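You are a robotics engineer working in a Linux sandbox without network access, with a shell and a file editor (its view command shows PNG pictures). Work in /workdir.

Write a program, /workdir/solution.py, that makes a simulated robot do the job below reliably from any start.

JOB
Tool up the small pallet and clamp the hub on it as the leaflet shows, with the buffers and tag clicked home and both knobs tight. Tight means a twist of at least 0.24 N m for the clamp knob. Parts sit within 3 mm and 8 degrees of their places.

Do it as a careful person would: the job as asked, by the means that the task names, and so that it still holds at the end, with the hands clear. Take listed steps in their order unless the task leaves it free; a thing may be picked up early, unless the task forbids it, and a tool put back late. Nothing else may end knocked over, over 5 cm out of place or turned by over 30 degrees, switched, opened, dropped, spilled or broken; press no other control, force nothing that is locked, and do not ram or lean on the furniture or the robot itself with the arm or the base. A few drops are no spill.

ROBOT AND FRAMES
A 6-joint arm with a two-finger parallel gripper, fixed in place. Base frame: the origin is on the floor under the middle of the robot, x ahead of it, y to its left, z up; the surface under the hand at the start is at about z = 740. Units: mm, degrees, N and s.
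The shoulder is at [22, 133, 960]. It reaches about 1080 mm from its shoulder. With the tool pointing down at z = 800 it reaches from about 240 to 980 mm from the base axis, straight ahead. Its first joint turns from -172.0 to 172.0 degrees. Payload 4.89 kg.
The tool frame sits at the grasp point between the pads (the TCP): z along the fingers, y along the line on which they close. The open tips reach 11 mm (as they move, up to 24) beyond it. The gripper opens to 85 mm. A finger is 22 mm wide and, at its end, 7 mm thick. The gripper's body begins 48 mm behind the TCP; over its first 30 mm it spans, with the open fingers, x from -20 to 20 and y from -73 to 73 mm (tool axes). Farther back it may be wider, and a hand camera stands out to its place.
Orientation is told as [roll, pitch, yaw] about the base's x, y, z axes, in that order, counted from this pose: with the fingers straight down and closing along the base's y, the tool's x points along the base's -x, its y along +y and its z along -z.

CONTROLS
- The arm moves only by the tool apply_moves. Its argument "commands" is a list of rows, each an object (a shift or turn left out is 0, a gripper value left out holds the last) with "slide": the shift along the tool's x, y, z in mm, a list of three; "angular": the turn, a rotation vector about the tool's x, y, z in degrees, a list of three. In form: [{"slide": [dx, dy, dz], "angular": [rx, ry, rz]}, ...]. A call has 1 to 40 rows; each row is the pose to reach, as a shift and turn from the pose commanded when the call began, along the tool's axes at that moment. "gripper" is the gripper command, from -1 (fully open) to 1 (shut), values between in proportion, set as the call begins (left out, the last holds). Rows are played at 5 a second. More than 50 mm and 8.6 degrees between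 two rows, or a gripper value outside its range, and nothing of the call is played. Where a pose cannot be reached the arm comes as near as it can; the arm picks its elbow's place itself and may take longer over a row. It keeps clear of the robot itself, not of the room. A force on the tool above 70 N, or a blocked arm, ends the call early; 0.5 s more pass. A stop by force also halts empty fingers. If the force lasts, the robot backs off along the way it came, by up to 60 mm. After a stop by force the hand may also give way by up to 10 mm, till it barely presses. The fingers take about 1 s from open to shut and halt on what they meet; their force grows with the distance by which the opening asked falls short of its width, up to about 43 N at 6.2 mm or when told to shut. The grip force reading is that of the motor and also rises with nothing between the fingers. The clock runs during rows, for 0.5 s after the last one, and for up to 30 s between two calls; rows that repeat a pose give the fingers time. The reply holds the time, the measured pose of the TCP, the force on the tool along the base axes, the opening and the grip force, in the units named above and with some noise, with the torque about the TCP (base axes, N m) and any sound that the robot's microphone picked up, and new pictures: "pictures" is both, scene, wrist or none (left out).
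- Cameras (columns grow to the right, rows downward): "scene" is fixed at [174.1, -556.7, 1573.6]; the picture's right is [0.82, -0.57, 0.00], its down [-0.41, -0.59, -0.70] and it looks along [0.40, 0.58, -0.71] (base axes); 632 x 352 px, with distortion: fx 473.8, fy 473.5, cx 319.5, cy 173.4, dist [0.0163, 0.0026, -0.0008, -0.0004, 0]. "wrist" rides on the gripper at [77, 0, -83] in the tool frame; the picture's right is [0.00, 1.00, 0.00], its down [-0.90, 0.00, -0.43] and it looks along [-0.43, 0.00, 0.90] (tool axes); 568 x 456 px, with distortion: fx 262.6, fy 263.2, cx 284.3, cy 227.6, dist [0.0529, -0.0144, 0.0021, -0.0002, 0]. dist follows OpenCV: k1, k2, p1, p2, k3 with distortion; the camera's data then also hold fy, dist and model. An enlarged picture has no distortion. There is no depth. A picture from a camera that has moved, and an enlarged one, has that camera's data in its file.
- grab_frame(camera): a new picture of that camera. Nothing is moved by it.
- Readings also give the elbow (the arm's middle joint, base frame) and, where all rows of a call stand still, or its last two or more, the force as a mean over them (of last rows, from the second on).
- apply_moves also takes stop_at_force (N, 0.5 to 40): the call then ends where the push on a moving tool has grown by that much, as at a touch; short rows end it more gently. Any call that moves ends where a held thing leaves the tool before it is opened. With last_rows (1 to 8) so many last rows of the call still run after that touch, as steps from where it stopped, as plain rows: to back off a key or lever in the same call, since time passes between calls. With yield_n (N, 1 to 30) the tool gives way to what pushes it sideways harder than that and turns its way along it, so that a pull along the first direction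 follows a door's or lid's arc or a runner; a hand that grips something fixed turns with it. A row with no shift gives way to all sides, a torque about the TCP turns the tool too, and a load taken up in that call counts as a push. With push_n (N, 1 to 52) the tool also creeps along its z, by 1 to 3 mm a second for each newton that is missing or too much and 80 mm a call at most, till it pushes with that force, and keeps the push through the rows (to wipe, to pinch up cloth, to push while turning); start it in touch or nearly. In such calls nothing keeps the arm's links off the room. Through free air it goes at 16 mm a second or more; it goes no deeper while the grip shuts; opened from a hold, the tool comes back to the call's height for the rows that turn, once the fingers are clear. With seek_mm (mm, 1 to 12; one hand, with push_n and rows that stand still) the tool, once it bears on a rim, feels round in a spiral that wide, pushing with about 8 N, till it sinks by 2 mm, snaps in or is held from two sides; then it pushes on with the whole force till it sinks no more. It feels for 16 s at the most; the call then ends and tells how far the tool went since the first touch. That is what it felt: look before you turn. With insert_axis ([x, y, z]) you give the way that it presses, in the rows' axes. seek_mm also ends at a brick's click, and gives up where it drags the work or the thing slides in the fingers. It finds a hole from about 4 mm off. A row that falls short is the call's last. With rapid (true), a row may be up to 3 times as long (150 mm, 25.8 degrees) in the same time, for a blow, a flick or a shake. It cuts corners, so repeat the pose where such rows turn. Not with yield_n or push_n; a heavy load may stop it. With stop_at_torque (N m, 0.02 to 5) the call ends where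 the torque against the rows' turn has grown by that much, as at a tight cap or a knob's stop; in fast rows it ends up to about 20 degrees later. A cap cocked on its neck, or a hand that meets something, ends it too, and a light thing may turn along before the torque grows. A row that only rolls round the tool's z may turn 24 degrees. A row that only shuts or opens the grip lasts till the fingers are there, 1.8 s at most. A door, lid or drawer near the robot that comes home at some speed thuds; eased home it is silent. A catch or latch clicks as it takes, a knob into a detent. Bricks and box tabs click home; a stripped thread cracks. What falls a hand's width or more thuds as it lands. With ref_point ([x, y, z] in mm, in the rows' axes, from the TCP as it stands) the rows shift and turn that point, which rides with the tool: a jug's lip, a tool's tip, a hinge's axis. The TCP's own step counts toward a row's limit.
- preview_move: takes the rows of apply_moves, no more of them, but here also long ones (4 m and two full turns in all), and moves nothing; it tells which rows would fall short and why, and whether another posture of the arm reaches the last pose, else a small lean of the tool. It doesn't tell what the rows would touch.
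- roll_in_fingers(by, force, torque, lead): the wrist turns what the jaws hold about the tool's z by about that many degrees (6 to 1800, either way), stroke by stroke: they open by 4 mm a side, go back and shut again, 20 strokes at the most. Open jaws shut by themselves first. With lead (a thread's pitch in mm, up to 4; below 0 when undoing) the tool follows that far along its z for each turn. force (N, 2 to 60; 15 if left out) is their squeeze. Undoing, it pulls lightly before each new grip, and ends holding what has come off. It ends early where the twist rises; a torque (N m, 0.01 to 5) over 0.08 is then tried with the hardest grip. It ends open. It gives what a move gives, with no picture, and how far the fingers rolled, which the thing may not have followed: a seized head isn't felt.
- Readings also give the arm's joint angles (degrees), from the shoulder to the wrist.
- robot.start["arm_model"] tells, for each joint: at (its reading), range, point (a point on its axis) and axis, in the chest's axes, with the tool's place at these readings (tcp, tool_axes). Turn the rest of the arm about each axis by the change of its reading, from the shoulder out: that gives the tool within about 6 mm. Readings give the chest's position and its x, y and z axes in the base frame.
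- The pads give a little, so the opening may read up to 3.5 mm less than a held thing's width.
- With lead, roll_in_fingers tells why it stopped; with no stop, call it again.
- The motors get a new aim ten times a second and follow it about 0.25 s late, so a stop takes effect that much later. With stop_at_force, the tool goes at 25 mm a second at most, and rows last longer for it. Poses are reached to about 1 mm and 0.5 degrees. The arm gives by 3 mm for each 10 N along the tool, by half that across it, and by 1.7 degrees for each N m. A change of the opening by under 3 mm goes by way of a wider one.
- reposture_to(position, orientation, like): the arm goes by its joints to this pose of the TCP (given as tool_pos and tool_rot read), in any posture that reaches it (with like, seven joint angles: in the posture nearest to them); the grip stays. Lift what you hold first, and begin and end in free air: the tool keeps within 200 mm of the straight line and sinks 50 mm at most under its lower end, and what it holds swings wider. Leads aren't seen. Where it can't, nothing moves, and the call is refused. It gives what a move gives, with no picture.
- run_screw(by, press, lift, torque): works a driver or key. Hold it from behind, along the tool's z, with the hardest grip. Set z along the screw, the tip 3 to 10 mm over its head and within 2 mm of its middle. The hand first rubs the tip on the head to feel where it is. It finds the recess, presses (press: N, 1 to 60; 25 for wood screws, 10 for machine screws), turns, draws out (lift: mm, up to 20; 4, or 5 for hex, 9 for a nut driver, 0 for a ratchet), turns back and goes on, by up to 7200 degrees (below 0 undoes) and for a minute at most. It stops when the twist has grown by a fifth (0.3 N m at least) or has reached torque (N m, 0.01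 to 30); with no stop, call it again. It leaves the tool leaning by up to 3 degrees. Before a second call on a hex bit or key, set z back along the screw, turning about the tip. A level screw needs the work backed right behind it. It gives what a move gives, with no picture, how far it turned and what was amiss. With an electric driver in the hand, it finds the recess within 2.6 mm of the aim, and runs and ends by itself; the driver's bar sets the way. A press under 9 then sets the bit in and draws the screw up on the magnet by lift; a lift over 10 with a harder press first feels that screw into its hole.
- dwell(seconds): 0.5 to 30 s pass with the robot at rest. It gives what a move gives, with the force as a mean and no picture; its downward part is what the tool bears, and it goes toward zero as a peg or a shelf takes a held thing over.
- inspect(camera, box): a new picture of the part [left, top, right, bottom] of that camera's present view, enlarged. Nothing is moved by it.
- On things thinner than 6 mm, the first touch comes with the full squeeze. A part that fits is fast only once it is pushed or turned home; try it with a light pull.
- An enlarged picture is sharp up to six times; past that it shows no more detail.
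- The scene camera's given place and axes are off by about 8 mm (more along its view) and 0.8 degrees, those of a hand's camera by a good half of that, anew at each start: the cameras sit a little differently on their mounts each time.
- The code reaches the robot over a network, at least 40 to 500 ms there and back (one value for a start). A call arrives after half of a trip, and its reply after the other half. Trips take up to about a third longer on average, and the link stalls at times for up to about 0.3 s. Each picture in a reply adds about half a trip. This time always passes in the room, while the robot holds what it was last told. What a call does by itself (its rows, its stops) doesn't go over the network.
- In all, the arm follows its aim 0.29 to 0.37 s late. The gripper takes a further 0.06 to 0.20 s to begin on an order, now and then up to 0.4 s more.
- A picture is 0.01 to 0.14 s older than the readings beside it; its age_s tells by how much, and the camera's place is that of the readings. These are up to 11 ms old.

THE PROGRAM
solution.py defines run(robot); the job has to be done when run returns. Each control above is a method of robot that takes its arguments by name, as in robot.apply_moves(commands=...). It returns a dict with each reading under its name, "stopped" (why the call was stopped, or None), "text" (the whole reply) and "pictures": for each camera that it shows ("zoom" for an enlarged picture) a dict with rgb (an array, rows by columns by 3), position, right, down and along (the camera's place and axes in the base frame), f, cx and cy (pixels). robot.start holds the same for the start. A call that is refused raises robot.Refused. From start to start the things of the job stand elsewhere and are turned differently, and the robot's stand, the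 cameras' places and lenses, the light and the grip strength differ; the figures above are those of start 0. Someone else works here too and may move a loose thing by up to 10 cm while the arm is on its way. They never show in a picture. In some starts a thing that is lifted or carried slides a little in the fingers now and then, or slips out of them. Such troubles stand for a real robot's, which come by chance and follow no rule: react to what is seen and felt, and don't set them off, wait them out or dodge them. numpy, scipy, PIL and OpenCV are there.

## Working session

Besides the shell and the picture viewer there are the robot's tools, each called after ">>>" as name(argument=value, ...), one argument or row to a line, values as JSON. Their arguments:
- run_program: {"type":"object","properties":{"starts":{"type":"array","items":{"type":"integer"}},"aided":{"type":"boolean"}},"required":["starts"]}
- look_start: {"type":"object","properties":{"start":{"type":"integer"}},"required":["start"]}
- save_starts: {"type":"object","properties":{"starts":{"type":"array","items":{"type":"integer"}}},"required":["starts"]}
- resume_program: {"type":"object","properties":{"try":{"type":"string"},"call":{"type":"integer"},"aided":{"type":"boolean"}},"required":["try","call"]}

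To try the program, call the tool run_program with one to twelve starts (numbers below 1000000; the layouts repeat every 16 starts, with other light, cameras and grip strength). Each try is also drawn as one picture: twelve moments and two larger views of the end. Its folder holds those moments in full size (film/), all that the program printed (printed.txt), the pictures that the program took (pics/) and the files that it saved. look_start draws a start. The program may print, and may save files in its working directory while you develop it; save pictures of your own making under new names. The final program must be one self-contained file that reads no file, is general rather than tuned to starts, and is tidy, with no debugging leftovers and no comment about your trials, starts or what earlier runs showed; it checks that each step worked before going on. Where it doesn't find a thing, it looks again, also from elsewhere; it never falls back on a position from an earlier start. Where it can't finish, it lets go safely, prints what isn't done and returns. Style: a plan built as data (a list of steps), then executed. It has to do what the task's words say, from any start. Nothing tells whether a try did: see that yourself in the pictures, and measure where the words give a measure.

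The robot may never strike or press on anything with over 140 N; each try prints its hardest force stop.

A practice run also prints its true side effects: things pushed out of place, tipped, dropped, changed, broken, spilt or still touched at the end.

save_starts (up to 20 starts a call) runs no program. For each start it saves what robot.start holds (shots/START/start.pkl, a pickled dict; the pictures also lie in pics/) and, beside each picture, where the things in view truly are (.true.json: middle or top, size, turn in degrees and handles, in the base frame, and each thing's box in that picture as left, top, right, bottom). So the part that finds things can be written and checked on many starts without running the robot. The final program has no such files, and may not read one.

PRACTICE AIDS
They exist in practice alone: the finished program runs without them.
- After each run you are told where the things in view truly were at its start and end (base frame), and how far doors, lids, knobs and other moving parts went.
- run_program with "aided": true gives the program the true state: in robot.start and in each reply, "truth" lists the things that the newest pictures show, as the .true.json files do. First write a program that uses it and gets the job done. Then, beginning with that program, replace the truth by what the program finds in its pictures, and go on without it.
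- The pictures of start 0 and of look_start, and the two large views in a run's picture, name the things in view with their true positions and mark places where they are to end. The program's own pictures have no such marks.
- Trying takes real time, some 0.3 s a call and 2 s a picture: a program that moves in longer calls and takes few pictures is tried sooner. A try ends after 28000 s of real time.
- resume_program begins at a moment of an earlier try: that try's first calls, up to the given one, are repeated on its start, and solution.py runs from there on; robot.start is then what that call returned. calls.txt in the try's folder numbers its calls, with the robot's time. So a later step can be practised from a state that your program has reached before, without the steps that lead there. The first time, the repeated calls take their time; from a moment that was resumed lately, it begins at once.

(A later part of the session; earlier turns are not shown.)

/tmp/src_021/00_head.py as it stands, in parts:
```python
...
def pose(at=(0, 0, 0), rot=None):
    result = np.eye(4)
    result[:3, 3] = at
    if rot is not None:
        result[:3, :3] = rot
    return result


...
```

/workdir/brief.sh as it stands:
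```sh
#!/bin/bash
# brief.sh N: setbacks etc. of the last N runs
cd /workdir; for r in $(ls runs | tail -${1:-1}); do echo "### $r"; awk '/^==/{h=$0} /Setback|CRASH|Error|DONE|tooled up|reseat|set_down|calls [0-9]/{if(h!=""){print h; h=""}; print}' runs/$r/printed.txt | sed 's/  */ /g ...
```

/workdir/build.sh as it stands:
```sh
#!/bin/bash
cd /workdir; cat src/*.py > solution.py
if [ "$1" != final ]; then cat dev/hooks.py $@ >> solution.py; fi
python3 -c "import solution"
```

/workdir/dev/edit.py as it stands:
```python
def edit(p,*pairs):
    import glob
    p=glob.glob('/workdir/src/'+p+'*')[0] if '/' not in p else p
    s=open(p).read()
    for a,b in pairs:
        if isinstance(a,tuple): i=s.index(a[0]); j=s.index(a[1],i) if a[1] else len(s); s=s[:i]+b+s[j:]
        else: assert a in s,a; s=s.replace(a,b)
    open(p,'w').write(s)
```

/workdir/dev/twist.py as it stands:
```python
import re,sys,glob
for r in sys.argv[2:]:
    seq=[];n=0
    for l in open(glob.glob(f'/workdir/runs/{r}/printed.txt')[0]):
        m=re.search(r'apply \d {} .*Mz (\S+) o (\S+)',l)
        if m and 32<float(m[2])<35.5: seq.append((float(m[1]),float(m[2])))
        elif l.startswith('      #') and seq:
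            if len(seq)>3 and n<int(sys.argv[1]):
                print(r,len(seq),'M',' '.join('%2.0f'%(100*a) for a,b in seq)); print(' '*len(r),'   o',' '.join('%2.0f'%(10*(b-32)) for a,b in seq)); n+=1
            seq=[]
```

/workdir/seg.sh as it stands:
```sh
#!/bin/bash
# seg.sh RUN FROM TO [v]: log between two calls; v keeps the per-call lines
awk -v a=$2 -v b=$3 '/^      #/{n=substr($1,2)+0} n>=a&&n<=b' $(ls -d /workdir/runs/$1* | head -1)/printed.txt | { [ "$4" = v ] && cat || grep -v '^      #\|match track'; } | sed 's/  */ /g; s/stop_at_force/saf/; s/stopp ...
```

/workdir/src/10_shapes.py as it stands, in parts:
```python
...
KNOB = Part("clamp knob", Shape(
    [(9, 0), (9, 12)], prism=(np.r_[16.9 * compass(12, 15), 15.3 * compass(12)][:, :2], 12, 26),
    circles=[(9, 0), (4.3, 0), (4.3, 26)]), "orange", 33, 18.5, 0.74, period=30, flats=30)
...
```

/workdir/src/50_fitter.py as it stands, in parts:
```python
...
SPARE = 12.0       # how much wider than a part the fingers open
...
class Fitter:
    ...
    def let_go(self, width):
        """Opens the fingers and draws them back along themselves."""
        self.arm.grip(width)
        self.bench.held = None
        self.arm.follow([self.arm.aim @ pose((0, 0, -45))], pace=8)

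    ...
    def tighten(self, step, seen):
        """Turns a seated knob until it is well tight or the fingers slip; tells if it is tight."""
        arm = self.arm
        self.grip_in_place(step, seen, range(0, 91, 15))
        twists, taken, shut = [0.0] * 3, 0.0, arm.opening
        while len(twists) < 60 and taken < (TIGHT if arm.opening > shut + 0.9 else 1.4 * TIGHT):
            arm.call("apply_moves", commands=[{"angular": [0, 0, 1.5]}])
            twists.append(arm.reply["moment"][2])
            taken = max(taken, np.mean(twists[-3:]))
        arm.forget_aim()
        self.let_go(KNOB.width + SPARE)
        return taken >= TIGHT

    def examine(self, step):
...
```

```bash
cd /workdir; ./brief.sh 5 | cut -c1-130 | head -120; python3 dev/twist.py 3 022_start40 022_start19 022_start21 022_start23 022_start25 021_start16 021_start17 021_start18 021_start26 | cut -c1-200
```

```text
### 022_start19
== rest pad (0, 36) call 211
Setback: a move ended early (stopped in row 11: the held thing left the tool; the commanded pose is now the measured one).
== rest pad (31.18, -18) call 276
 set_down [-12.47 0.45 27.94] ax[52.6 -0.1] yaw89.8
== strap clamp (-71, 0) call 384
 set_down [-4.42 0.23 30.48] ax[25.9 -0.1] yaw0.1
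Setback: a move ended early (stopped in row 9: the held thing left the tool; the commanded pose is now the measured one).
== strap clamp (-71, 0) call 395
 set_down [-4.27 0.29 29.54] ax[25.5 -0.3] yaw0.2
== clamp knob (64, 0) call 575
The pallet is tooled up, and the hub is clamped.
 calls 579 pics 183 cpu 115 real 1217
### 022_start21
== corner buffer (106, -68) call 75
Setback: the fingers did not close on the corner buffer.
== corner buffer (106, -68) call 85
 set_down [-16.69 -0.72 25.66] ax[52.7 0. ] yaw90.0
== flanged hub (0, 0) call 347
 set_down [-14.01 -0.65 35.93] ax[34.6 -0.1] yaw-47.0
== clamp knob (-64, 0) call 435
 set_down [ 2.46 -0.53 34.52] ax[-8.1 -0.2] yaw180.0
== clamp knob (64, 0) call 532
The pallet is tooled up, and the hub is clamped.
 calls 536 pics 171 cpu 97 real 1066
### 022_start23
== rest pad (0, 36) call 216
 set_down [-9.62 1.42 30.71] ax[30.6 0.1] yaw73.1
== rest pad (0, 36) call 233
Setback: a move ended early (stopped in row 15: the held thing left the tool; the commanded pose is now the measured one).
== rest pad (31.18, -18) call 298
 set_down [-14.98 1.41 28.94] ax[52.6 0.2] yaw90.1
== rest pad (31.18, -18) call 314
Setback: the rest pad was not where it had been seen.
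== rest pad (31.18, -18) call 327
 set_down [-5.62 1.47 6.1 ] ax[22.4 -0.1] yaw147.9
== rest pad (31.18, -18) call 343
 set_down [-15.06 1.62 28.32] ax[52.7 -0.1] yaw89.9
== flanged hub (0, 0) call 432
 set_down [-6.76 1.35 35.15] ax[16.8 0.1] yaw61.1
== clamp knob (64, 0) call 631
The pallet is tooled up, and the hub is clamped.
 calls 635 pics 193 cpu 127 real 1316
### 022_start25
== centre pin (0, 0) call 187
 set_down [-13.54 -0.15 39.73] ax[30.4 0.2] yaw63.9
== flanged hub (0, 0) call 344
 set_down [-8.57 -0.3 36. ] ax[21.7 0.1] yaw10.5
== strap clamp (71, 0) call 413
 set_down [-7.02 -0.29 27.66] ax[25.7 0.2] yaw179.9
== clamp knob (64, 0) call 546
The pallet is tooled up, and the hub is clamped.
 calls 550 pics 169 cpu 96 real 1166
### 022_start40
== clamp knob (-64, 0) call 401
Setback: the clamp knob did not go into its place.
== clamp knob (64, 0) call 521
The pallet is tooled up, and the hub is clamped.
 calls 525 pics 160 cpu 87 real 1132
022_start40 9 M 39 39 36 24 22 27 31 31 24
               o  7 12 12 12 14 14 14 14 19
022_start40 13 M 28 35 26 31 26 31 32 32 30 25 35 19 12
               o  6  6  6 11 11 11 11 11 15 15 15 15 21
022_start19 9 M 34 40 34 35 43 28 32 21 13
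               o  7  7 14 14 14 16 16 16 18
022_start19 16 M 29 36 35 36 34 34 34 40 47 30 40 33 36 31 32 27
               o 10 10 10 10 13 13 13 13 13 13 13 16 16 16 16 20
022_start21 5 M 32 39 41 40 44
               o  7  7  7  7  7
022_start23 8 M 31 31 27 39 38 41 39 42
               o  9  9  9  9  9  9  9  9
022_start25 5 M 38 39 37 44 47
               o  7  7  7 12 12
022_start25 9 M 40 36 36 32 41 37 41 40 46
               o  4  4  4  4  4  4  4  4  4
021_start16 12 M 23 23 26 30 30 37 34 38 40 43 38 45
               o  7  7  7  7  7  7  7  7  7 11 11 11
021_start17 6 M 36 41 36 41 41 45
               o  6  6  6  6  6  6
021_start18 4 M 40 43 37 50
               o  8  8  8  8
021_start26 4 M 15 38 46 52
               o  9  9  9  9
021_start26 14 M 30 30 22 32 29 38 34 36 36 36 39 40 35 52
               o  8  8 13 13 13 13 13 13 13 13 13 13 13 13
```

View /workdir/runs/022_start25/film.png

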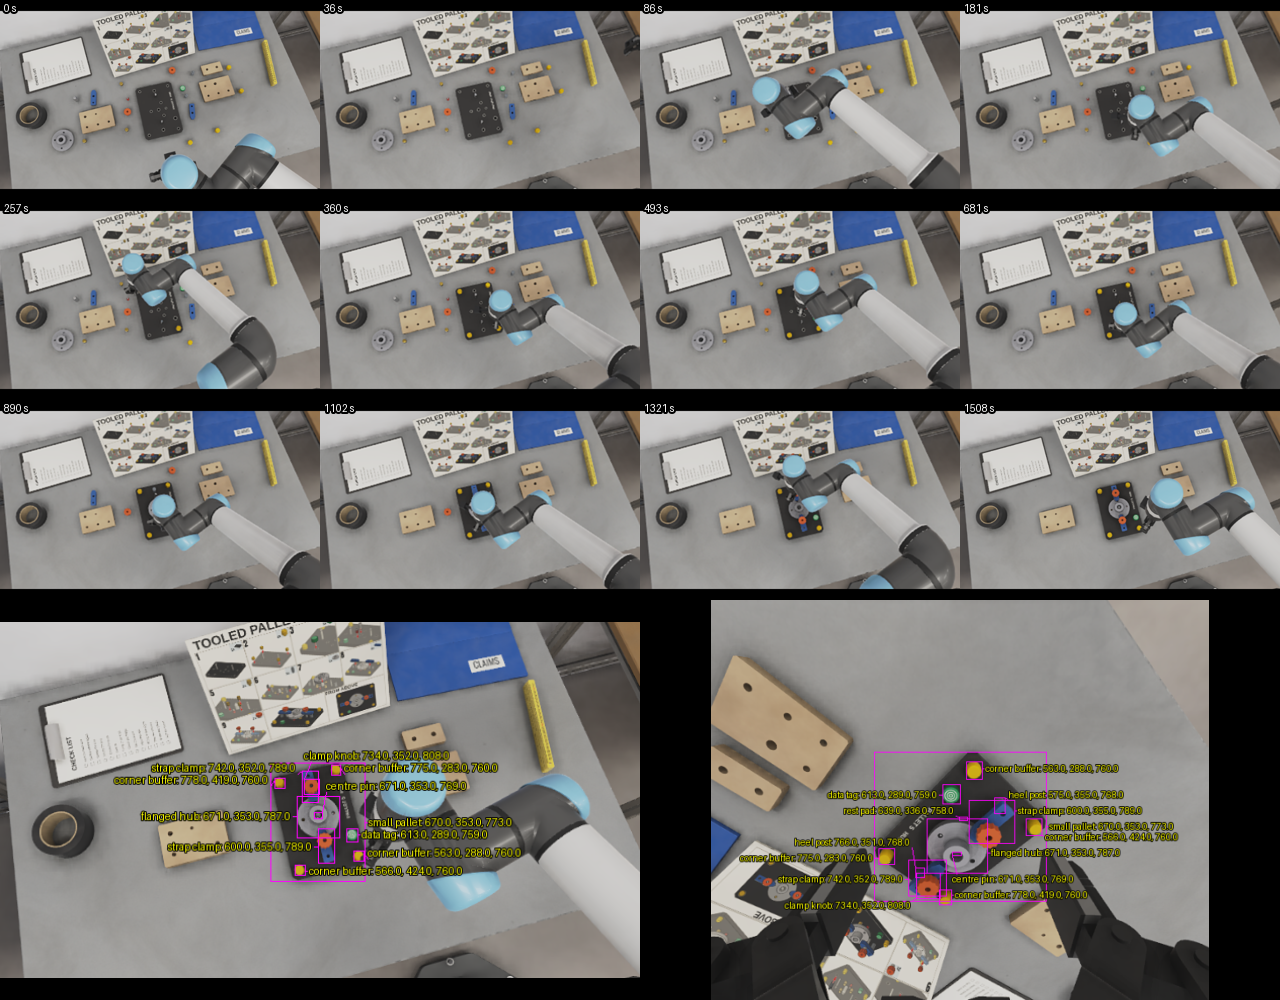

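```bash
cd /workdir && cat dev/twist.py; python3 dev/twist.py 0 022_start21 022_start23 021_start16 021_start17 021_start18 | grep M | cut -c1-200; W=170 ./seg.sh 022_start40 408 445 v | grep -v "match track"; grep -h -o "heard': [^,}]*" runs/02[12]*/printed.txt | sort | uniq -c
```

```text
import re,sys,glob
for r in sys.argv[2:]:
    seq=[];n=0
    for l in open(glob.glob(f'/workdir/runs/{r}/printed.txt')[0]):
        m=re.search(r'apply \d {} .*Mz (\S+) o (\S+)',l)
        if m and 32<float(m[2])<35.5: seq.append((float(m[1]),float(m[2])))
        elif l.startswith('      #') and seq:
            if len(seq)>3 and n<int(sys.argv[1]):
                print(r,len(seq),'M',' '.join('%2.0f'%(100*a) for a,b in seq)); print(' '*len(r),'   o',' '.join('%2.0f'%(10*(b-32)) for a,b in seq)); n+=1
            seq=[]
 #408 t753.1 apply 12 {'saf': 8} [532.9, 508.1, 777.3] [0.5, -0.1, 27.4] F [0.9, -0.1, 0.9] Mz 0.01 o 45.0 
 #409 t754.5 apply 1 {'gripper': 1.0} [533.9, 508.4, 777.6] [0.5, -0.1, 27.4] F [0.4, -0.6, -0.9] Mz 0.01 o 32.8 
 #410 pic140
 inhand 0 [ 1.16 0.9 37.64] ax[0. 0.5] yaw-150.0 exp [ 1.21 -0.16 37.64] ax[-0.1 0.5] yaw-150.0
 #411 t756.3 apply 4 {'saf': 15} [534.0, 507.1, 793.7] [0.5, -0.1, 27.4] F [-0.4, -1.4, 0.0] Mz -0.04 o 32.8 
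 #412 t761.3 apply 21 {} [662.2, 15.5, 929.8] [0.7, 0.3, -89.0] F [0.9, -0.2, -0.6] Mz 0.01 o 32.8 
 #413 pic141
 pallet [661.8 148.6 740.6] lean0.0 yaw90.6
 #414 t764.0 apply 7 {} [660.9, 83.8, 873.0] [0.6, 0.2, -89.5] F [0.2, -1.1, -0.2] Mz 0.01 o 32.8 
 #415 pic142
 pallet [662. 148.6 740.4] lean0.0 yaw90.5
 #416 pic143
 inhand 0 [ 1.32 0.9 37.41] ax[-0.2 0.5] yaw-150.1 exp [ 1.16 0.9 37.64] ax[0. 0.5] yaw-150.0
 #417 t766.8 apply 7 {'saf': 6} [662.0, 83.6, 848.0] [0.6, 0.2, -89.5] F [0.1, -1.5, 0.6] Mz -0.02 o 32.8 
 #418 t769.1 apply 15 {'saf': 5} [661.9, 83.7, 842.7] [0.6, 0.2, -89.5] F [0.2, 0.4, 1.0] Mz -0.03 o 32.8 STOP 8
 lower left 8.72 xy [0.66 0.42] []
 #419 t774.7 apply 24 {'saf': 12} [662.0, 84.1, 842.6] [0.7, 0.2, -89.4] F [-1.1, -0.4, 6.8] Mz 0.04 o 32.8 
 #420 t776.2 apply 10 {'saf': 5} [662.0, 84.1, 842.7] [0.7, 0.2, -89.5] F [0.1, 0.1, 0.3] Mz 0.02 o 32.8 STOP 4
 lower left 8.72 xy [0. 0.] []
 #421 t781.9 apply 24 {'saf': 12} [662.1, 85.2, 842.6] [0.9, 0.1, -89.4] F [2.1, 0.2, 4.2] Mz 0.0 o 32.8 
 #422 t783.0 apply 10 {'saf': 5} [662.1, 85.2, 842.6] [0.7, 0.1, -89.5] F [0.9, 0.8, 0.3] Mz 0.05 o 32.8 STOP 3
 lower left 8.62 xy [0. 0.] []
 #423 t788.6 apply 24 {'saf': 12} [662.4, 84.0, 842.5] [0.7, 0.5, -89.2] F [1.0, 3.0, 6.7] Mz -0.01 o 32.8 
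 #424 t790.2 apply 10 {'saf': 5} [662.5, 83.9, 842.6] [0.5, 0.3, -89.2] F [0.7, 0.4, 2.3] Mz 0.02 o 32.8 STOP 5
 lower left 8.62 xy [ 0.1 -0.1] []
 #425 t795.7 apply 24 {'saf': 12} [662.3, 84.9, 842.6] [0.6, 0.1, -89.2] F [-0.6, 1.4, 5.0] Mz 0.01 o 32.8 
 #426 t797.2 apply 10 {'saf': 5} [663.4, 84.1, 842.6] [0.5, -0.1, -89.2] F [-0.7, 0.0, -1.5] Mz -0.02 o 32.8 STOP 4
 lower left 8.62 xy [ 1.1 -0.8] []
 #427 t801.7 apply 24 {'saf': 12} [662.2, 81.3, 840.0] [0.2, -0.1, -87.5] F [0.8, -1.8, 0.8] Mz 0.02 o 32.8 STOP 20
 #428 t804.1 apply 8 {'saf': 15} [662.2, 82.6, 873.4] [0.2, 0.0, -87.6] F [0.1, -0.6, 0.9] Mz -0.03 o 32.8 
Setback: the clamp knob did not go into its place.
== clamp knob (-64, 0) call 428 t804.1 cpu80
 #429 t806.3 apply 7 {} [662.5, 14.1, 929.4] [0.4, 0.2, -89.4] F [0.3, 0.5, -0.5] Mz 0.0 o 32.8 
 #430 pic144
 pallet [662. 148.8 740.6] lean0.0 yaw90.7
 #431 t808.8 apply 7 {} [662.2, 83.6, 873.8] [0.7, 0.0, -89.4] F [-0.3, -0.3, -0.5] Mz 0.0 o 32.8 
 #432 pic145
 pallet [662.2 148.8 740.5] lean0.0 yaw90.7
 #433 pic146
 inhand 0 [ 1.19 0.87 37.47] ax[-0.2 0.5] yaw-149.9 exp [ 1.16 0.9 37.64] ax[0. 0.5] yaw-150.0
 #434 t811.6 apply 7 {'saf': 6} [661.3, 83.3, 849.5] [0.7, 0.0, -89.4] F [1.0, 0.4, -0.1] Mz 0.01 o 32.8 
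 #435 t814.1 apply 15 {'saf': 5} [661.2, 81.5, 840.2] [0.7, -0.1, -89.4] F [-0.8, 0.4, 0.4] Mz 0.0 o 32.8 STOP 10
 lower left 6.07 xy [-0.4 -2.11] []
 #436 t881.3 roll_ 0 {'by': 1800, 'force': 25, 'lead': 1.25, 'torque': 0.29} [661.4, 83.4, 837.0] [-0.2, -0.5, -159.3] F [0.2, 0.3, 0.1] Mz 0.0 o 50.2 {'fingers rolled': 
 #437 t948.8 roll_ 0 {'by': 1800, 'force': 25, 'lead': 1.25, 'torque': 0.29} [661.2, 83.5, 835.9] [-0.2, 0.1, -159.3] F [0.7, 0.2, 0.1] Mz -0.03 o 50.2 {'fingers rolled':
 #438 t987.9 roll_ 0 {'by': 1800, 'force': 25, 'lead': 1.25, 'torque': 0.29} [661.4, 83.4, 835.4] [0.1, 0.3, -82.5] F [0.4, 0.6, -1.3] Mz 0.0 o 49.4 the twist at the wris
 #439 t989.3 apply 1 {'gripper': 0.04} [661.3, 83.4, 835.4] [0.1, 0.3, -82.5] F [-0.5, 0.1, 0.6] Mz 0.01 o 41.0 
 #440 t991.6 apply 8 {} [661.5, 82.6, 879.6] [0.1, 0.3, -82.5] F [0.0, 0.6, -1.0] Mz -0.02 o 41.0 
 #441 t993.4 apply 5 {} [660.5, 103.7, 914.2] [0.1, 0.3, -82.5] F [-0.2, -0.3, 0.5] Mz -0.01 o 41.0 
 #442 t995.0 apply 1 {'gripper': -1.0} [660.6, 103.7, 914.2] [0.1, 0.3, -82.5] F [-0.3, 1.1, 0.5] Mz 0.02 o 85.1 
 #443 pic147
 pallet [661.5 148.4 740.2] lean0.0 yaw90.5
 match examine likeness 1.04 [661.7 84.8 795.9] lean0.0 yaw96.5
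 examine [0. 0. 0.] 0.7
== clamp knob (64, 0) call 443 t995.0 cpu81
 grasp [-18. -0.] r 703 
 #444 t996.8 apply 1 {'gripper': -1.0} [660.6, 103.7, 914.2] [0.1, 0.3, -82.5] F [1.1, 0.3, 0.6] Mz -0.01 o 85.1 
 #445 t1000.4 apply 14 {} [820.0, -55.0, 864.8] [-0.1, 0.0, -17.8] F [0.3, 0.5, -0.6] Mz 0.0 o 85.1 
     46 heard': 'snap'
```

```bash
cd /workdir && sed -i 's/len(seq)>3 and/len(seq)>0 and/' dev/twist.py && python3 dev/twist.py 9 022_start21 022_start23 021_start16 021_start17 021_start18 | grep M | cut -c1-200; head -c 1500 runs/022_start21/calls.txt; echo; tail -32 runs/022_start21/calls.txt | cut -c1-220; ls runs/022_start21 | grep -v state; du -sh runs; df -h . | tail -1
```

```text
022_start21 1 M  0
022_start21 1 M  1
022_start21 1 M -1
022_start21 1 M -1
022_start21 1 M  1
022_start21 1 M  0
022_start21 1 M  1
022_start21 1 M -1
022_start21 2 M -2  2
022_start23 1 M -1
022_start23 1 M  0
022_start23 1 M -2
022_start23 1 M -2
022_start23 2 M -1  0
022_start23 1 M  0
022_start23 1 M -4
022_start23 1 M  1
022_start23 3 M 45 42 60
021_start16 1 M  2
021_start16 1 M -1
021_start16 1 M -1
021_start16 1 M  0
021_start16 2 M -1 -2
021_start16 1 M  0
021_start16 1 M  1
021_start16 1 M -1
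021_start16 3 M 46 45 48
021_start17 1 M  0
021_start17 1 M -2
021_start17 1 M -3
021_start17 1 M  3
021_start17 2 M -2 -1
021_start17 1 M  1
021_start17 1 M -1
021_start17 3 M 35 63 63
021_start17 6 M 36 41 36 41 41 45
021_start18 1 M -4
021_start18 1 M -1
021_start18 1 M  0
021_start18 1 M -1
021_start18 2 M -1 -2
021_start18 1 M  3
021_start18 2 M  1  4
021_start18 2 M -2 -1
021_start18 1 M -1
1 1.0 s apply_moves
2 3.4 s apply_moves
3 3.6 s inspect
4 3.8 s inspect
5 7.6 s apply_moves
6 7.8 s inspect
7 8.0 s inspect
8 11.8 s apply_moves
9 11.9 s inspect
10 12.2 s inspect
11 15.3 s apply_moves
12 15.5 s inspect
13 15.8 s inspect
14 19.7 s apply_moves
15 19.9 s inspect
16 20.1 s inspect
17 24.0 s apply_moves
18 24.2 s inspect
19 24.4 s inspect
20 28.4 s apply_moves
21 28.6 s inspect
22 28.8 s inspect
23 31.7 s apply_moves
24 31.9 s inspect
25 32.1 s inspect
26 35.7 s apply_moves
27 35.8 s inspect
28 36.1 s inspect
29 39.6 s apply_moves
30 39.8 s inspect
31 40.0 s inspect
32 43.5 s apply_moves
33 43.7 s inspect
34 44.0 s inspect
35 47.5 s apply_moves
36 47.6 s inspect
37 47.8 s inspect
38 51.3 s apply_moves
39 51.5 s inspect
40 51.7 s inspect
41 63.8 s apply_moves
42 64.0 s inspect
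43 66.9 s apply_moves
44 67.0 s inspect
45 71.6 s apply_moves
46 71.7 s inspect
47 76.5 s apply_moves
48 76.6 s inspect
49 80.7 s apply_moves
50 80.9 s inspect
51 84.6 s apply_moves
52 84.8 s inspect
53 115.8 s apply_moves
54 121.3 s apply_moves
55 122.7 s apply_moves
56 123.1 s inspect
57 125.2 s apply_moves
58 127.4 s apply_moves
59 127.6 s inspect
60 131.6 s apply_moves
61 133.3 s apply_moves
62 133.4 s inspect
63 135.4 s apply_moves
64 139.7 s apply_moves
65 140.0 s inspect
66 142.3 s apply_moves
67 142.5 s inspect
68 142.9 s inspect
69 145.3 s apply_moves
70 148.9 s apply_moves
71 150.5 s apply_moves
72 152.9 s apply_moves
73 154.7 s apply_moves
74 156.5 s apply_moves
75 156.7 s inspect
505 1288.8 s apply_moves
506 1294.1 s apply_moves
507 1297.3 s apply_moves
508 1298.7 s apply_moves
509 1298.9 s inspect
510 1300.0 s apply_moves
511 1301.1 s apply_moves
512 1302.1 s apply_moves
513 1304.0 s apply_moves
514 1306.4 s apply_moves
515 1308.2 s apply_moves
516 1309.9 s apply_moves
517 1310.1 s inspect
518 1313.2 s apply_moves
519 1314.3 s apply_moves
520 1314.4 s inspect
521 1316.8 s apply_moves
522 1318.6 s apply_moves
523 1321.8 s apply_moves
524 1323.5 s apply_moves
525 1323.6 s inspect
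526 1324.7 s apply_moves
527 1325.7 s apply_moves
528 1326.8 s apply_moves
529 1327.9 s apply_moves
530 1329.1 s apply_moves
531 1330.5 s apply_moves
532 1332.7 s apply_moves
533 1334.6 s apply_moves
534 1336.2 s apply_moves
535 1336.3 s inspect
536 1339.7 s apply_moves
calls.txt
film
film.png
pics
printed.txt
solution.py
2.1G	runs
/dev/vda        252G  3.5G   78G   5% /
```

```bash
cd /workdir && cat > /tmp/e.py <<'EOF'
exec(open('/workdir/dev/edit.py').read())
edit('50',
('''            taken = max(taken, np.mean(twists[-3:]))
''','''            taken = max(taken, np.mean(twists[-3:]), twists[-1] - 0.08)
'''),
('''        self.let_go(KNOB.width + SPARE)
        return taken''','''        self.let_go(KNOB.width + SPARE)
        print(f"The {KNOB.name} at {step.at} took a twist of {taken:.2f} N m.")
        return taken'''))
EOF
python3 /tmp/e.py && ./build.sh && sed -i 's/|tooled up|/|tooled up|Not done|took a twist|/' brief.sh && cat > dev/short.sh <<'EOF'
#!/bin/bash
# short.sh N: one line per event of the last N runs
cd /workdir; for r in $(ls runs | tail -${1:-1}); do echo "### $r"; awk '/^==/{h=$0} /Setback|CRASH|Error|Not done|tooled up|reseat|MAKESHIFT/{print substr(h,4) " | " $0} /took a twist/{t=t " " $(NF-2)} END{print "twists" t}' runs/$r/printed.txt | sed 's/  */ /g; s/ t[0-9.]* cpu[0-9]*//; s/a move ended early (stopped in row [0-9]*: //; s/; the commanded pose.*//; s/Setback: //; s/.*| The pallet is tooled.*/OK/' | cut -c1-140 | head -${H:-14}; done
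EOF
chmod +x dev/short.sh
```

```text
(no output)
```

>>> run_program(
  starts=[27,28,29,30,31],
)

```text
start 27: the program ran to its end; ended at 1268 s after 497 calls; force stops 0; side effects: none; picture: runs/023_start27/film.png
truly, at the start (base frame, mm): small pallet middle [660.0, 350.0, 773.0], turned -90.0 degrees; rest pad middle [657.0, 745.0, 752.0], turned 162.0 degrees; rest pad middle [532.0, 729.0, 752.0], turned -55.0 degrees; rest pad middle [721.0, 521.0, 752.0], turned 169.0 degrees; centre pin middle [502.0, 378.0, 763.0], turned 145.0 degrees; index pin middle [533.0, 584.0, 758.0], turned 100.0 degrees; heel post middle [435.0, 182.0, 762.0], turned 21.0 degrees; strap clamp middle [488.0, 448.0, 746.0], turned 82.0 degrees; heel post middle [712.0, 162.0, 762.0], turned 176.0 degrees; strap clamp middle [570.0, -78.0, 746.0], turned -45.0 degrees; flanged hub middle [781.0, 687.0, 756.0], turned 106.0 degrees; corner buffer middle [513.0, 153.0, 753.0], turned 83.0 degrees; corner buffer middle [480.0, 265.0, 753.0], turned 160.0 degrees; corner buffer middle [525.0, 92.0, 753.0], turned -107.0 degrees; corner buffer middle [783.0, 204.0, 753.0], turned -119.0 degrees; data tag middle [427.0, 224.0, 750.0], turned 15.0 degrees
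truly, at the end (base frame, mm): small pallet middle [659.0, 351.0, 773.0], turned -90.0 degrees; rest pad middle [641.0, 320.0, 758.0], turned 50.0 degrees; centre pin middle [660.0, 351.0, 769.0], turned 135.0 degrees; index pin middle [624.0, 351.0, 764.0], turned 80.0 degrees; heel post middle [660.0, 446.0, 768.0], turned 91.0 degrees; strap clamp middle [660.0, 421.0, 789.0], turned 90.0 degrees; heel post middle [659.0, 255.0, 768.0], turned 96.0 degrees; strap clamp middle [659.0, 280.0, 789.0], turned -90.0 degrees; flanged hub middle [659.0, 351.0, 787.0], turned -180.0 degrees; corner buffer middle [591.0, 457.0, 760.0], turned 173.0 degrees; corner buffer middle [727.0, 245.0, 760.0], turned 101.0 degrees; corner buffer middle [591.0, 245.0, 760.0], turned 152.0 degrees; corner buffer middle [727.0, 457.0, 760.0], turned -79.0 degrees; data tag middle [593.0, 407.0, 759.0], turned 115.0 degrees; clamp knob middle [659.0, 415.0, 808.0], turned -15.0 degrees; clamp knob middle [659.0, 287.0, 808.0], turned -89.0 degrees
                                                                                                                                                                                                                                                                                                                                                                                                                                                                                                                                                                                                                                                                                                                                                                                                                                                                                                                                                                                                                                                                                                                                                                                                                                                                                                                                                                                                       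                                                                                                                                                                                                                                                                                                                                                                                                                                                                                                                                                                                                                                                                                                                                                                                                                                                                                                                                                                                                                                                                                                                                                          calls 497 pics 161 cpu 90 real 925

start 28: the program ran to its end; ended at 1240 s after 495 calls; force stops 0; side effects: none; picture: runs/023_start28/film.png
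truly, at the start (base frame, mm): small pallet middle [710.0, 200.0, 773.0], turned -90.0 degrees; rest pad middle [490.0, 461.0, 752.0], turned 176.0 degrees; rest pad middle [836.0, 285.0, 752.0], turned 33.0 degrees; rest pad middle [802.0, 630.0, 752.0], turned -120.0 degrees; centre pin middle [556.0, 545.0, 763.0], turned -171.0 degrees; index pin middle [585.0, 298.0, 758.0], turned 58.0 degrees; heel post middle [553.0, 50.0, 762.0], turned -178.0 degrees; strap clamp middle [589.0, 421.0, 746.0], turned -104.0 degrees; heel post middle [574.0, -8.0, 762.0], turned -40.0 degrees; strap clamp middle [517.0, 185.0, 746.0], turned 92.0 degrees; flanged hub middle [827.0, 516.0, 756.0], turned -92.0 degrees; corner buffer middle [582.0, 164.0, 753.0], turned 59.0 degrees; corner buffer middle [843.0, -216.0, 753.0], turned -29.0 degrees; corner buffer middle [578.0, -203.0, 753.0], turned 171.0 degrees; corner buffer middle [752.0, -212.0, 753.0], turned -35.0 degrees; data tag middle [885.0, -48.0, 750.0], turned -5.0 degrees
truly, at the end (base frame, mm): small pallet middle [709.0, 201.0, 773.0], turned -90.0 degrees; rest pad middle [690.0, 170.0, 758.0], turned -47.0 degrees; centre pin middle [709.0, 201.0, 769.0], turned 158.0 degrees; index pin middle [674.0, 201.0, 764.0], turned 48.0 degrees; heel post middle [709.0, 297.0, 768.0], turned -88.0 degrees; strap clamp middle [709.0, 272.0, 789.0], turned 90.0 degrees; heel post middle [708.0, 105.0, 768.0], turned -100.0 degrees; strap clamp middle [709.0, 131.0, 789.0], turned -91.0 degrees; flanged hub middle [709.0, 201.0, 787.0], turned -91.0 degrees; corner buffer middle [776.0, 94.0, 760.0], turned -22.0 degrees; corner buffer middle [640.0, 95.0, 760.0], turned -120.0 degrees; corner buffer middle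 [641.0, 307.0, 760.0], turned -49.0 degrees; corner buffer middle [777.0, 306.0, 760.0], turned 44.0 degrees; data tag middle [643.0, 257.0, 759.0], turned 26.0 degrees; clamp knob middle [709.0, 137.0, 808.0], turned 120.0 degrees; clamp knob middle [709.0, 265.0, 808.0], turned -139.0 degrees
                                                                                                                                                                                                                                                                                                                                                                                                                                                                                                                                                                                                                                                                                                                                                                                                                                                                                                                                                                                                                                                                                                                                                                                                                                                                                                                                                                                                                                                                                                                                                                                                                                                                                                                                                                                                                                                                                                                                                                                                                                                                                                                                                                                       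                                                                                                                                                                                                                                                                                                                                                                          calls 495 pics 161 cpu 94 real 962

start 29: the program ran to its end; ended at 1239 s after 510 calls; force stops 0; side effects: none; picture: runs/023_start29/film.png
truly, at the start (base frame, mm): small pallet middle [686.0, 229.0, 773.0], turned -97.0 degrees; rest pad middle [801.0, 693.0, 752.0], turned -66.0 degrees; rest pad middle [642.0, 394.0, 752.0], turned -159.0 degrees; rest pad middle [547.0, 317.0, 752.0], turned -90.0 degrees; centre pin middle [456.0, 671.0, 763.0], turned 149.0 degrees; index pin middle [720.0, 413.0, 758.0], turned -130.0 degrees; heel post middle [503.0, 251.0, 762.0], turned 44.0 degrees; strap clamp middle [466.0, 367.0, 746.0], turned 60.0 degrees; heel post middle [638.0, -166.0, 762.0], turned -8.0 degrees; strap clamp middle [417.0, 99.0, 746.0], turned 74.0 degrees; flanged hub middle [780.0, 560.0, 756.0], turned -90.0 degrees; corner buffer middle [831.0, -7.0, 753.0], turned 5.0 degrees; corner buffer middle [541.0, 242.0, 753.0], turned -1.0 degrees; corner buffer middle [685.0, -178.0, 753.0], turned -156.0 degrees; corner buffer middle [544.0, -137.0, 753.0], turned 8.0 degrees; data tag middle [497.0, 162.0, 750.0], turned -32.0 degrees
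truly, at the end (base frame, mm): small pallet middle [684.0, 228.0, 773.0], turned -96.0 degrees; rest pad middle [663.0, 198.0, 758.0], turned -37.0 degrees; centre pin middle [684.0, 228.0, 769.0], turned 113.0 degrees; index pin middle [649.0, 232.0, 764.0], turned -134.0 degrees; heel post middle [674.0, 132.0, 768.0], turned -52.0 degrees; strap clamp middle [691.0, 298.0, 789.0], turned 83.0 degrees; heel post middle [694.0, 323.0, 768.0], turned 95.0 degrees; strap clamp middle [677.0, 157.0, 789.0], turned -96.0 degrees; flanged hub middle [684.0, 227.0, 787.0], turned -99.0 degrees; corner buffer middle [763.0, 326.0, 760.0], turned 29.0 degrees; corner buffer middle [628.0, 340.0, 760.0], turned 103.0 degrees; corner buffer middle [605.0, 130.0, 760.0], turned 128.0 degrees; corner buffer middle [740.0, 115.0, 760.0], turned 21.0 degrees; data tag middle [624.0, 290.0, 759.0], turned 121.0 degrees; clamp knob middle [691.0, 291.0, 808.0], turned -171.0 degrees; clamp knob middle [677.0, 164.0, 808.0], turned 56.0 degrees
                                                                                                                                                                                                                                                                                                                                                                                                                                                                                                                                                                                                                                                                                                                                                                                                                                                                                                                                                                                                                                                                                                                                                                                                                                                                                                                                                                                                      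                                                                                                                                                                                                                                                                                                                                                                                                                                                                                                                                                                                                                                                                                                                                                                                                                                                                                                                                                                                                                                                                                                                                                          calls 510 pics 161 cpu 91 real 1008

start 30: the program ran to its end; ended at 1418 s after 547 calls; force stops 0; side effects: none; picture: runs/023_start30/film.png
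truly, at the start (base frame, mm): small pallet middle [610.0, 137.0, 773.0], turned -124.0 degrees; rest pad middle [441.0, 267.0, 752.0], turned 81.0 degrees; rest pad middle [779.0, 389.0, 752.0], turned -159.0 degrees; rest pad middle [462.0, 353.0, 752.0], turned -39.0 degrees; centre pin middle [541.0, 435.0, 763.0], turned 112.0 degrees; index pin middle [495.0, 398.0, 758.0], turned 172.0 degrees; heel post middle [777.0, -51.0, 762.0], turned 71.0 degrees; strap clamp middle [598.0, 329.0, 746.0], turned -165.0 degrees; heel post middle [751.0, -305.0, 762.0], turned -39.0 degrees; strap clamp middle [491.0, -50.0, 746.0], turned 179.0 degrees; flanged hub middle [767.0, 551.0, 756.0], turned -93.0 degrees; corner buffer middle [813.0, -124.0, 753.0], turned -80.0 degrees; corner buffer middle [629.0, -295.0, 753.0], turned -74.0 degrees; corner buffer middle [783.0, 65.0, 753.0], turned -125.0 degrees; corner buffer middle [663.0, -56.0, 761.0], turned 90.0 degrees; data tag middle [730.0, -261.0, 750.0], turned -11.0 degrees
truly, at the end (base frame, mm): small pallet middle [609.0, 137.0, 773.0], turned -124.0 degrees; rest pad middle [576.0, 122.0, 758.0], turned 177.0 degrees; centre pin middle [609.0, 137.0, 769.0], turned 78.0 degrees; index pin middle [580.0, 157.0, 764.0], turned 148.0 degrees; strap clamp middle [570.0, 78.0, 789.0], turned -123.0 degrees; heel post middle [556.0, 57.0, 768.0], turned -123.0 degrees; strap clamp middle [648.0, 196.0, 789.0], turned 57.0 degrees; flanged hub middle [609.0, 137.0, 787.0], turned -124.0 degrees; corner buffer middle [493.0, 87.0, 760.0], turned 167.0 degrees; corner buffer middle [724.0, 188.0, 760.0], turned -27.0 degrees; corner buffer middle [607.0, 11.0, 760.0], turned 151.0 degrees; corner buffer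 middle [611.0, 263.0, 760.0], turned 157.0 degrees; data tag middle [585.0, 220.0, 759.0], turned 146.0 degrees; clamp knob middle [644.0, 190.0, 808.0], turned 15.0 degrees; clamp knob middle [573.0, 84.0, 808.0], turned -99.0 degrees; buffer board middle [638.0, -106.0, 749.0], turned -90.0 degrees
                                                                                                                                                                                                                                                                                                                                                                                                                                                                                                                                                                                                                                                                                                                                                                                                                                                                                                                                                                                                                                                                                                                                                                                                                                                                                                                                                                                                                                                                                                                                                                                                                                                                                                                                                                                                                                                                                                                                                                                                                                                                                                                                                                                 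                                                                                                                                                                                                                                                                                                                                                                              calls 547 pics 179 cpu 134 real 1078

start 31: the program ran to its end; ended at 1305 s after 563 calls; force stops 0; side effects: none; picture: runs/023_start31/film.png
truly, at the start (base frame, mm): small pallet middle [665.0, 269.0, 773.0], turned -92.0 degrees; rest pad middle [695.0, 721.0, 752.0], turned -35.0 degrees; rest pad middle [841.0, 547.0, 752.0], turned 55.0 degrees; rest pad middle [594.0, 758.0, 752.0], turned 152.0 degrees; centre pin middle [727.0, 543.0, 763.0], turned -25.0 degrees; index pin middle [745.0, 728.0, 758.0], turned -102.0 degrees; heel post middle [575.0, -65.0, 762.0], turned 14.0 degrees; strap clamp middle [765.0, 474.0, 746.0], turned 116.0 degrees; heel post middle [478.0, 21.0, 762.0], turned 95.0 degrees; strap clamp middle [530.0, 149.0, 746.0], turned -97.0 degrees; flanged hub middle [419.0, 481.0, 756.0], turned 117.0 degrees; corner buffer middle [819.0, -151.0, 753.0], turned 165.0 degrees; corner buffer middle [794.0, -95.0, 753.0], turned 70.0 degrees; corner buffer middle [841.0, -57.0, 753.0], turned 104.0 degrees; corner buffer middle [415.0, 94.0, 753.0], turned -46.0 degrees; data tag middle [818.0, 26.0, 750.0], turned -64.0 degrees
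truly, at the end (base frame, mm): small pallet middle [664.0, 269.0, 773.0], turned -92.0 degrees; rest pad middle [645.0, 239.0, 758.0], turned -171.0 degrees; centre pin middle [665.0, 270.0, 769.0], turned -36.0 degrees; index pin middle [630.0, 271.0, 764.0], turned 26.0 degrees; heel post middle [667.0, 365.0, 768.0], turned 104.0 degrees; strap clamp middle [662.0, 198.0, 789.0], turned -92.0 degrees; heel post middle [662.0, 173.0, 768.0], turned 35.0 degrees; strap clamp middle [667.0, 339.0, 789.0], turned 88.0 degrees; flanged hub middle [665.0, 270.0, 787.0], turned 87.0 degrees; corner buffer middle [729.0, 161.0, 760.0], turned 173.0 degrees; corner buffer middle [593.0, 165.0, 760.0], turned -1.0 degrees; corner buffer middle [735.0, 373.0, 760.0], turned 152.0 degrees; corner buffer middle [599.0, 377.0, 760.0], turned 82.0 degrees; data tag middle [600.0, 327.0, 759.0], turned -36.0 degrees; clamp knob middle [666.0, 333.0, 808.0], turned 41.0 degrees; clamp knob middle [662.0, 205.0, 808.0], turned 20.0 degrees
                                                                                                                                                                                                                                                                                                                                                                                                                                                                                                                                                                                                                                                                                                                                                                                                                                                                                                                                                                                                                                                                                                                                                                                                                                                                                                                                                                                                          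                                                                                                                                                                                                                                                                                                                                                                                                                                                                                                                                                                                                                                                                                                                                                                                                                                                                                                                                                                                                                                                                                                                                                     calls 563 pics 180 cpu 110 real 1031
```

```bash
cd /workdir && dev/short.sh 5
```

```text
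### 023_start27
OK
twists 0.47 0.42
### 023_start28
OK
twists 0.45 0.45
### 023_start29
OK
twists 0.48 0.41
### 023_start30
corner buffer (-106, -68) call 52 | the held thing left the tool
flanged hub (0, 0) call 355 | the fingers did not close on the flanged hub.
flanged hub (0, 0) call 365 | the flanged hub was not where it had been seen.
OK
twists 0.43 0.43
### 023_start31
rest pad (31.18, -18) call 288 | the rest pad was not where it had been seen.
rest pad (31.18, -18) call 304 | grasp [31. 20.] r 961 MAKESHIFT w25 [ 0. -0. -2.]
rest pad (31.18, -18) call 304 | grasp [31. 20.] r 960 MAKESHIFT w25 [ 0. -0. -2.]
rest pad (31.18, -18) call 304 | grasp [30. 20.] r 960 MAKESHIFT w25 [-0. 0. -2.]
OK
twists 0.42 0.42
```

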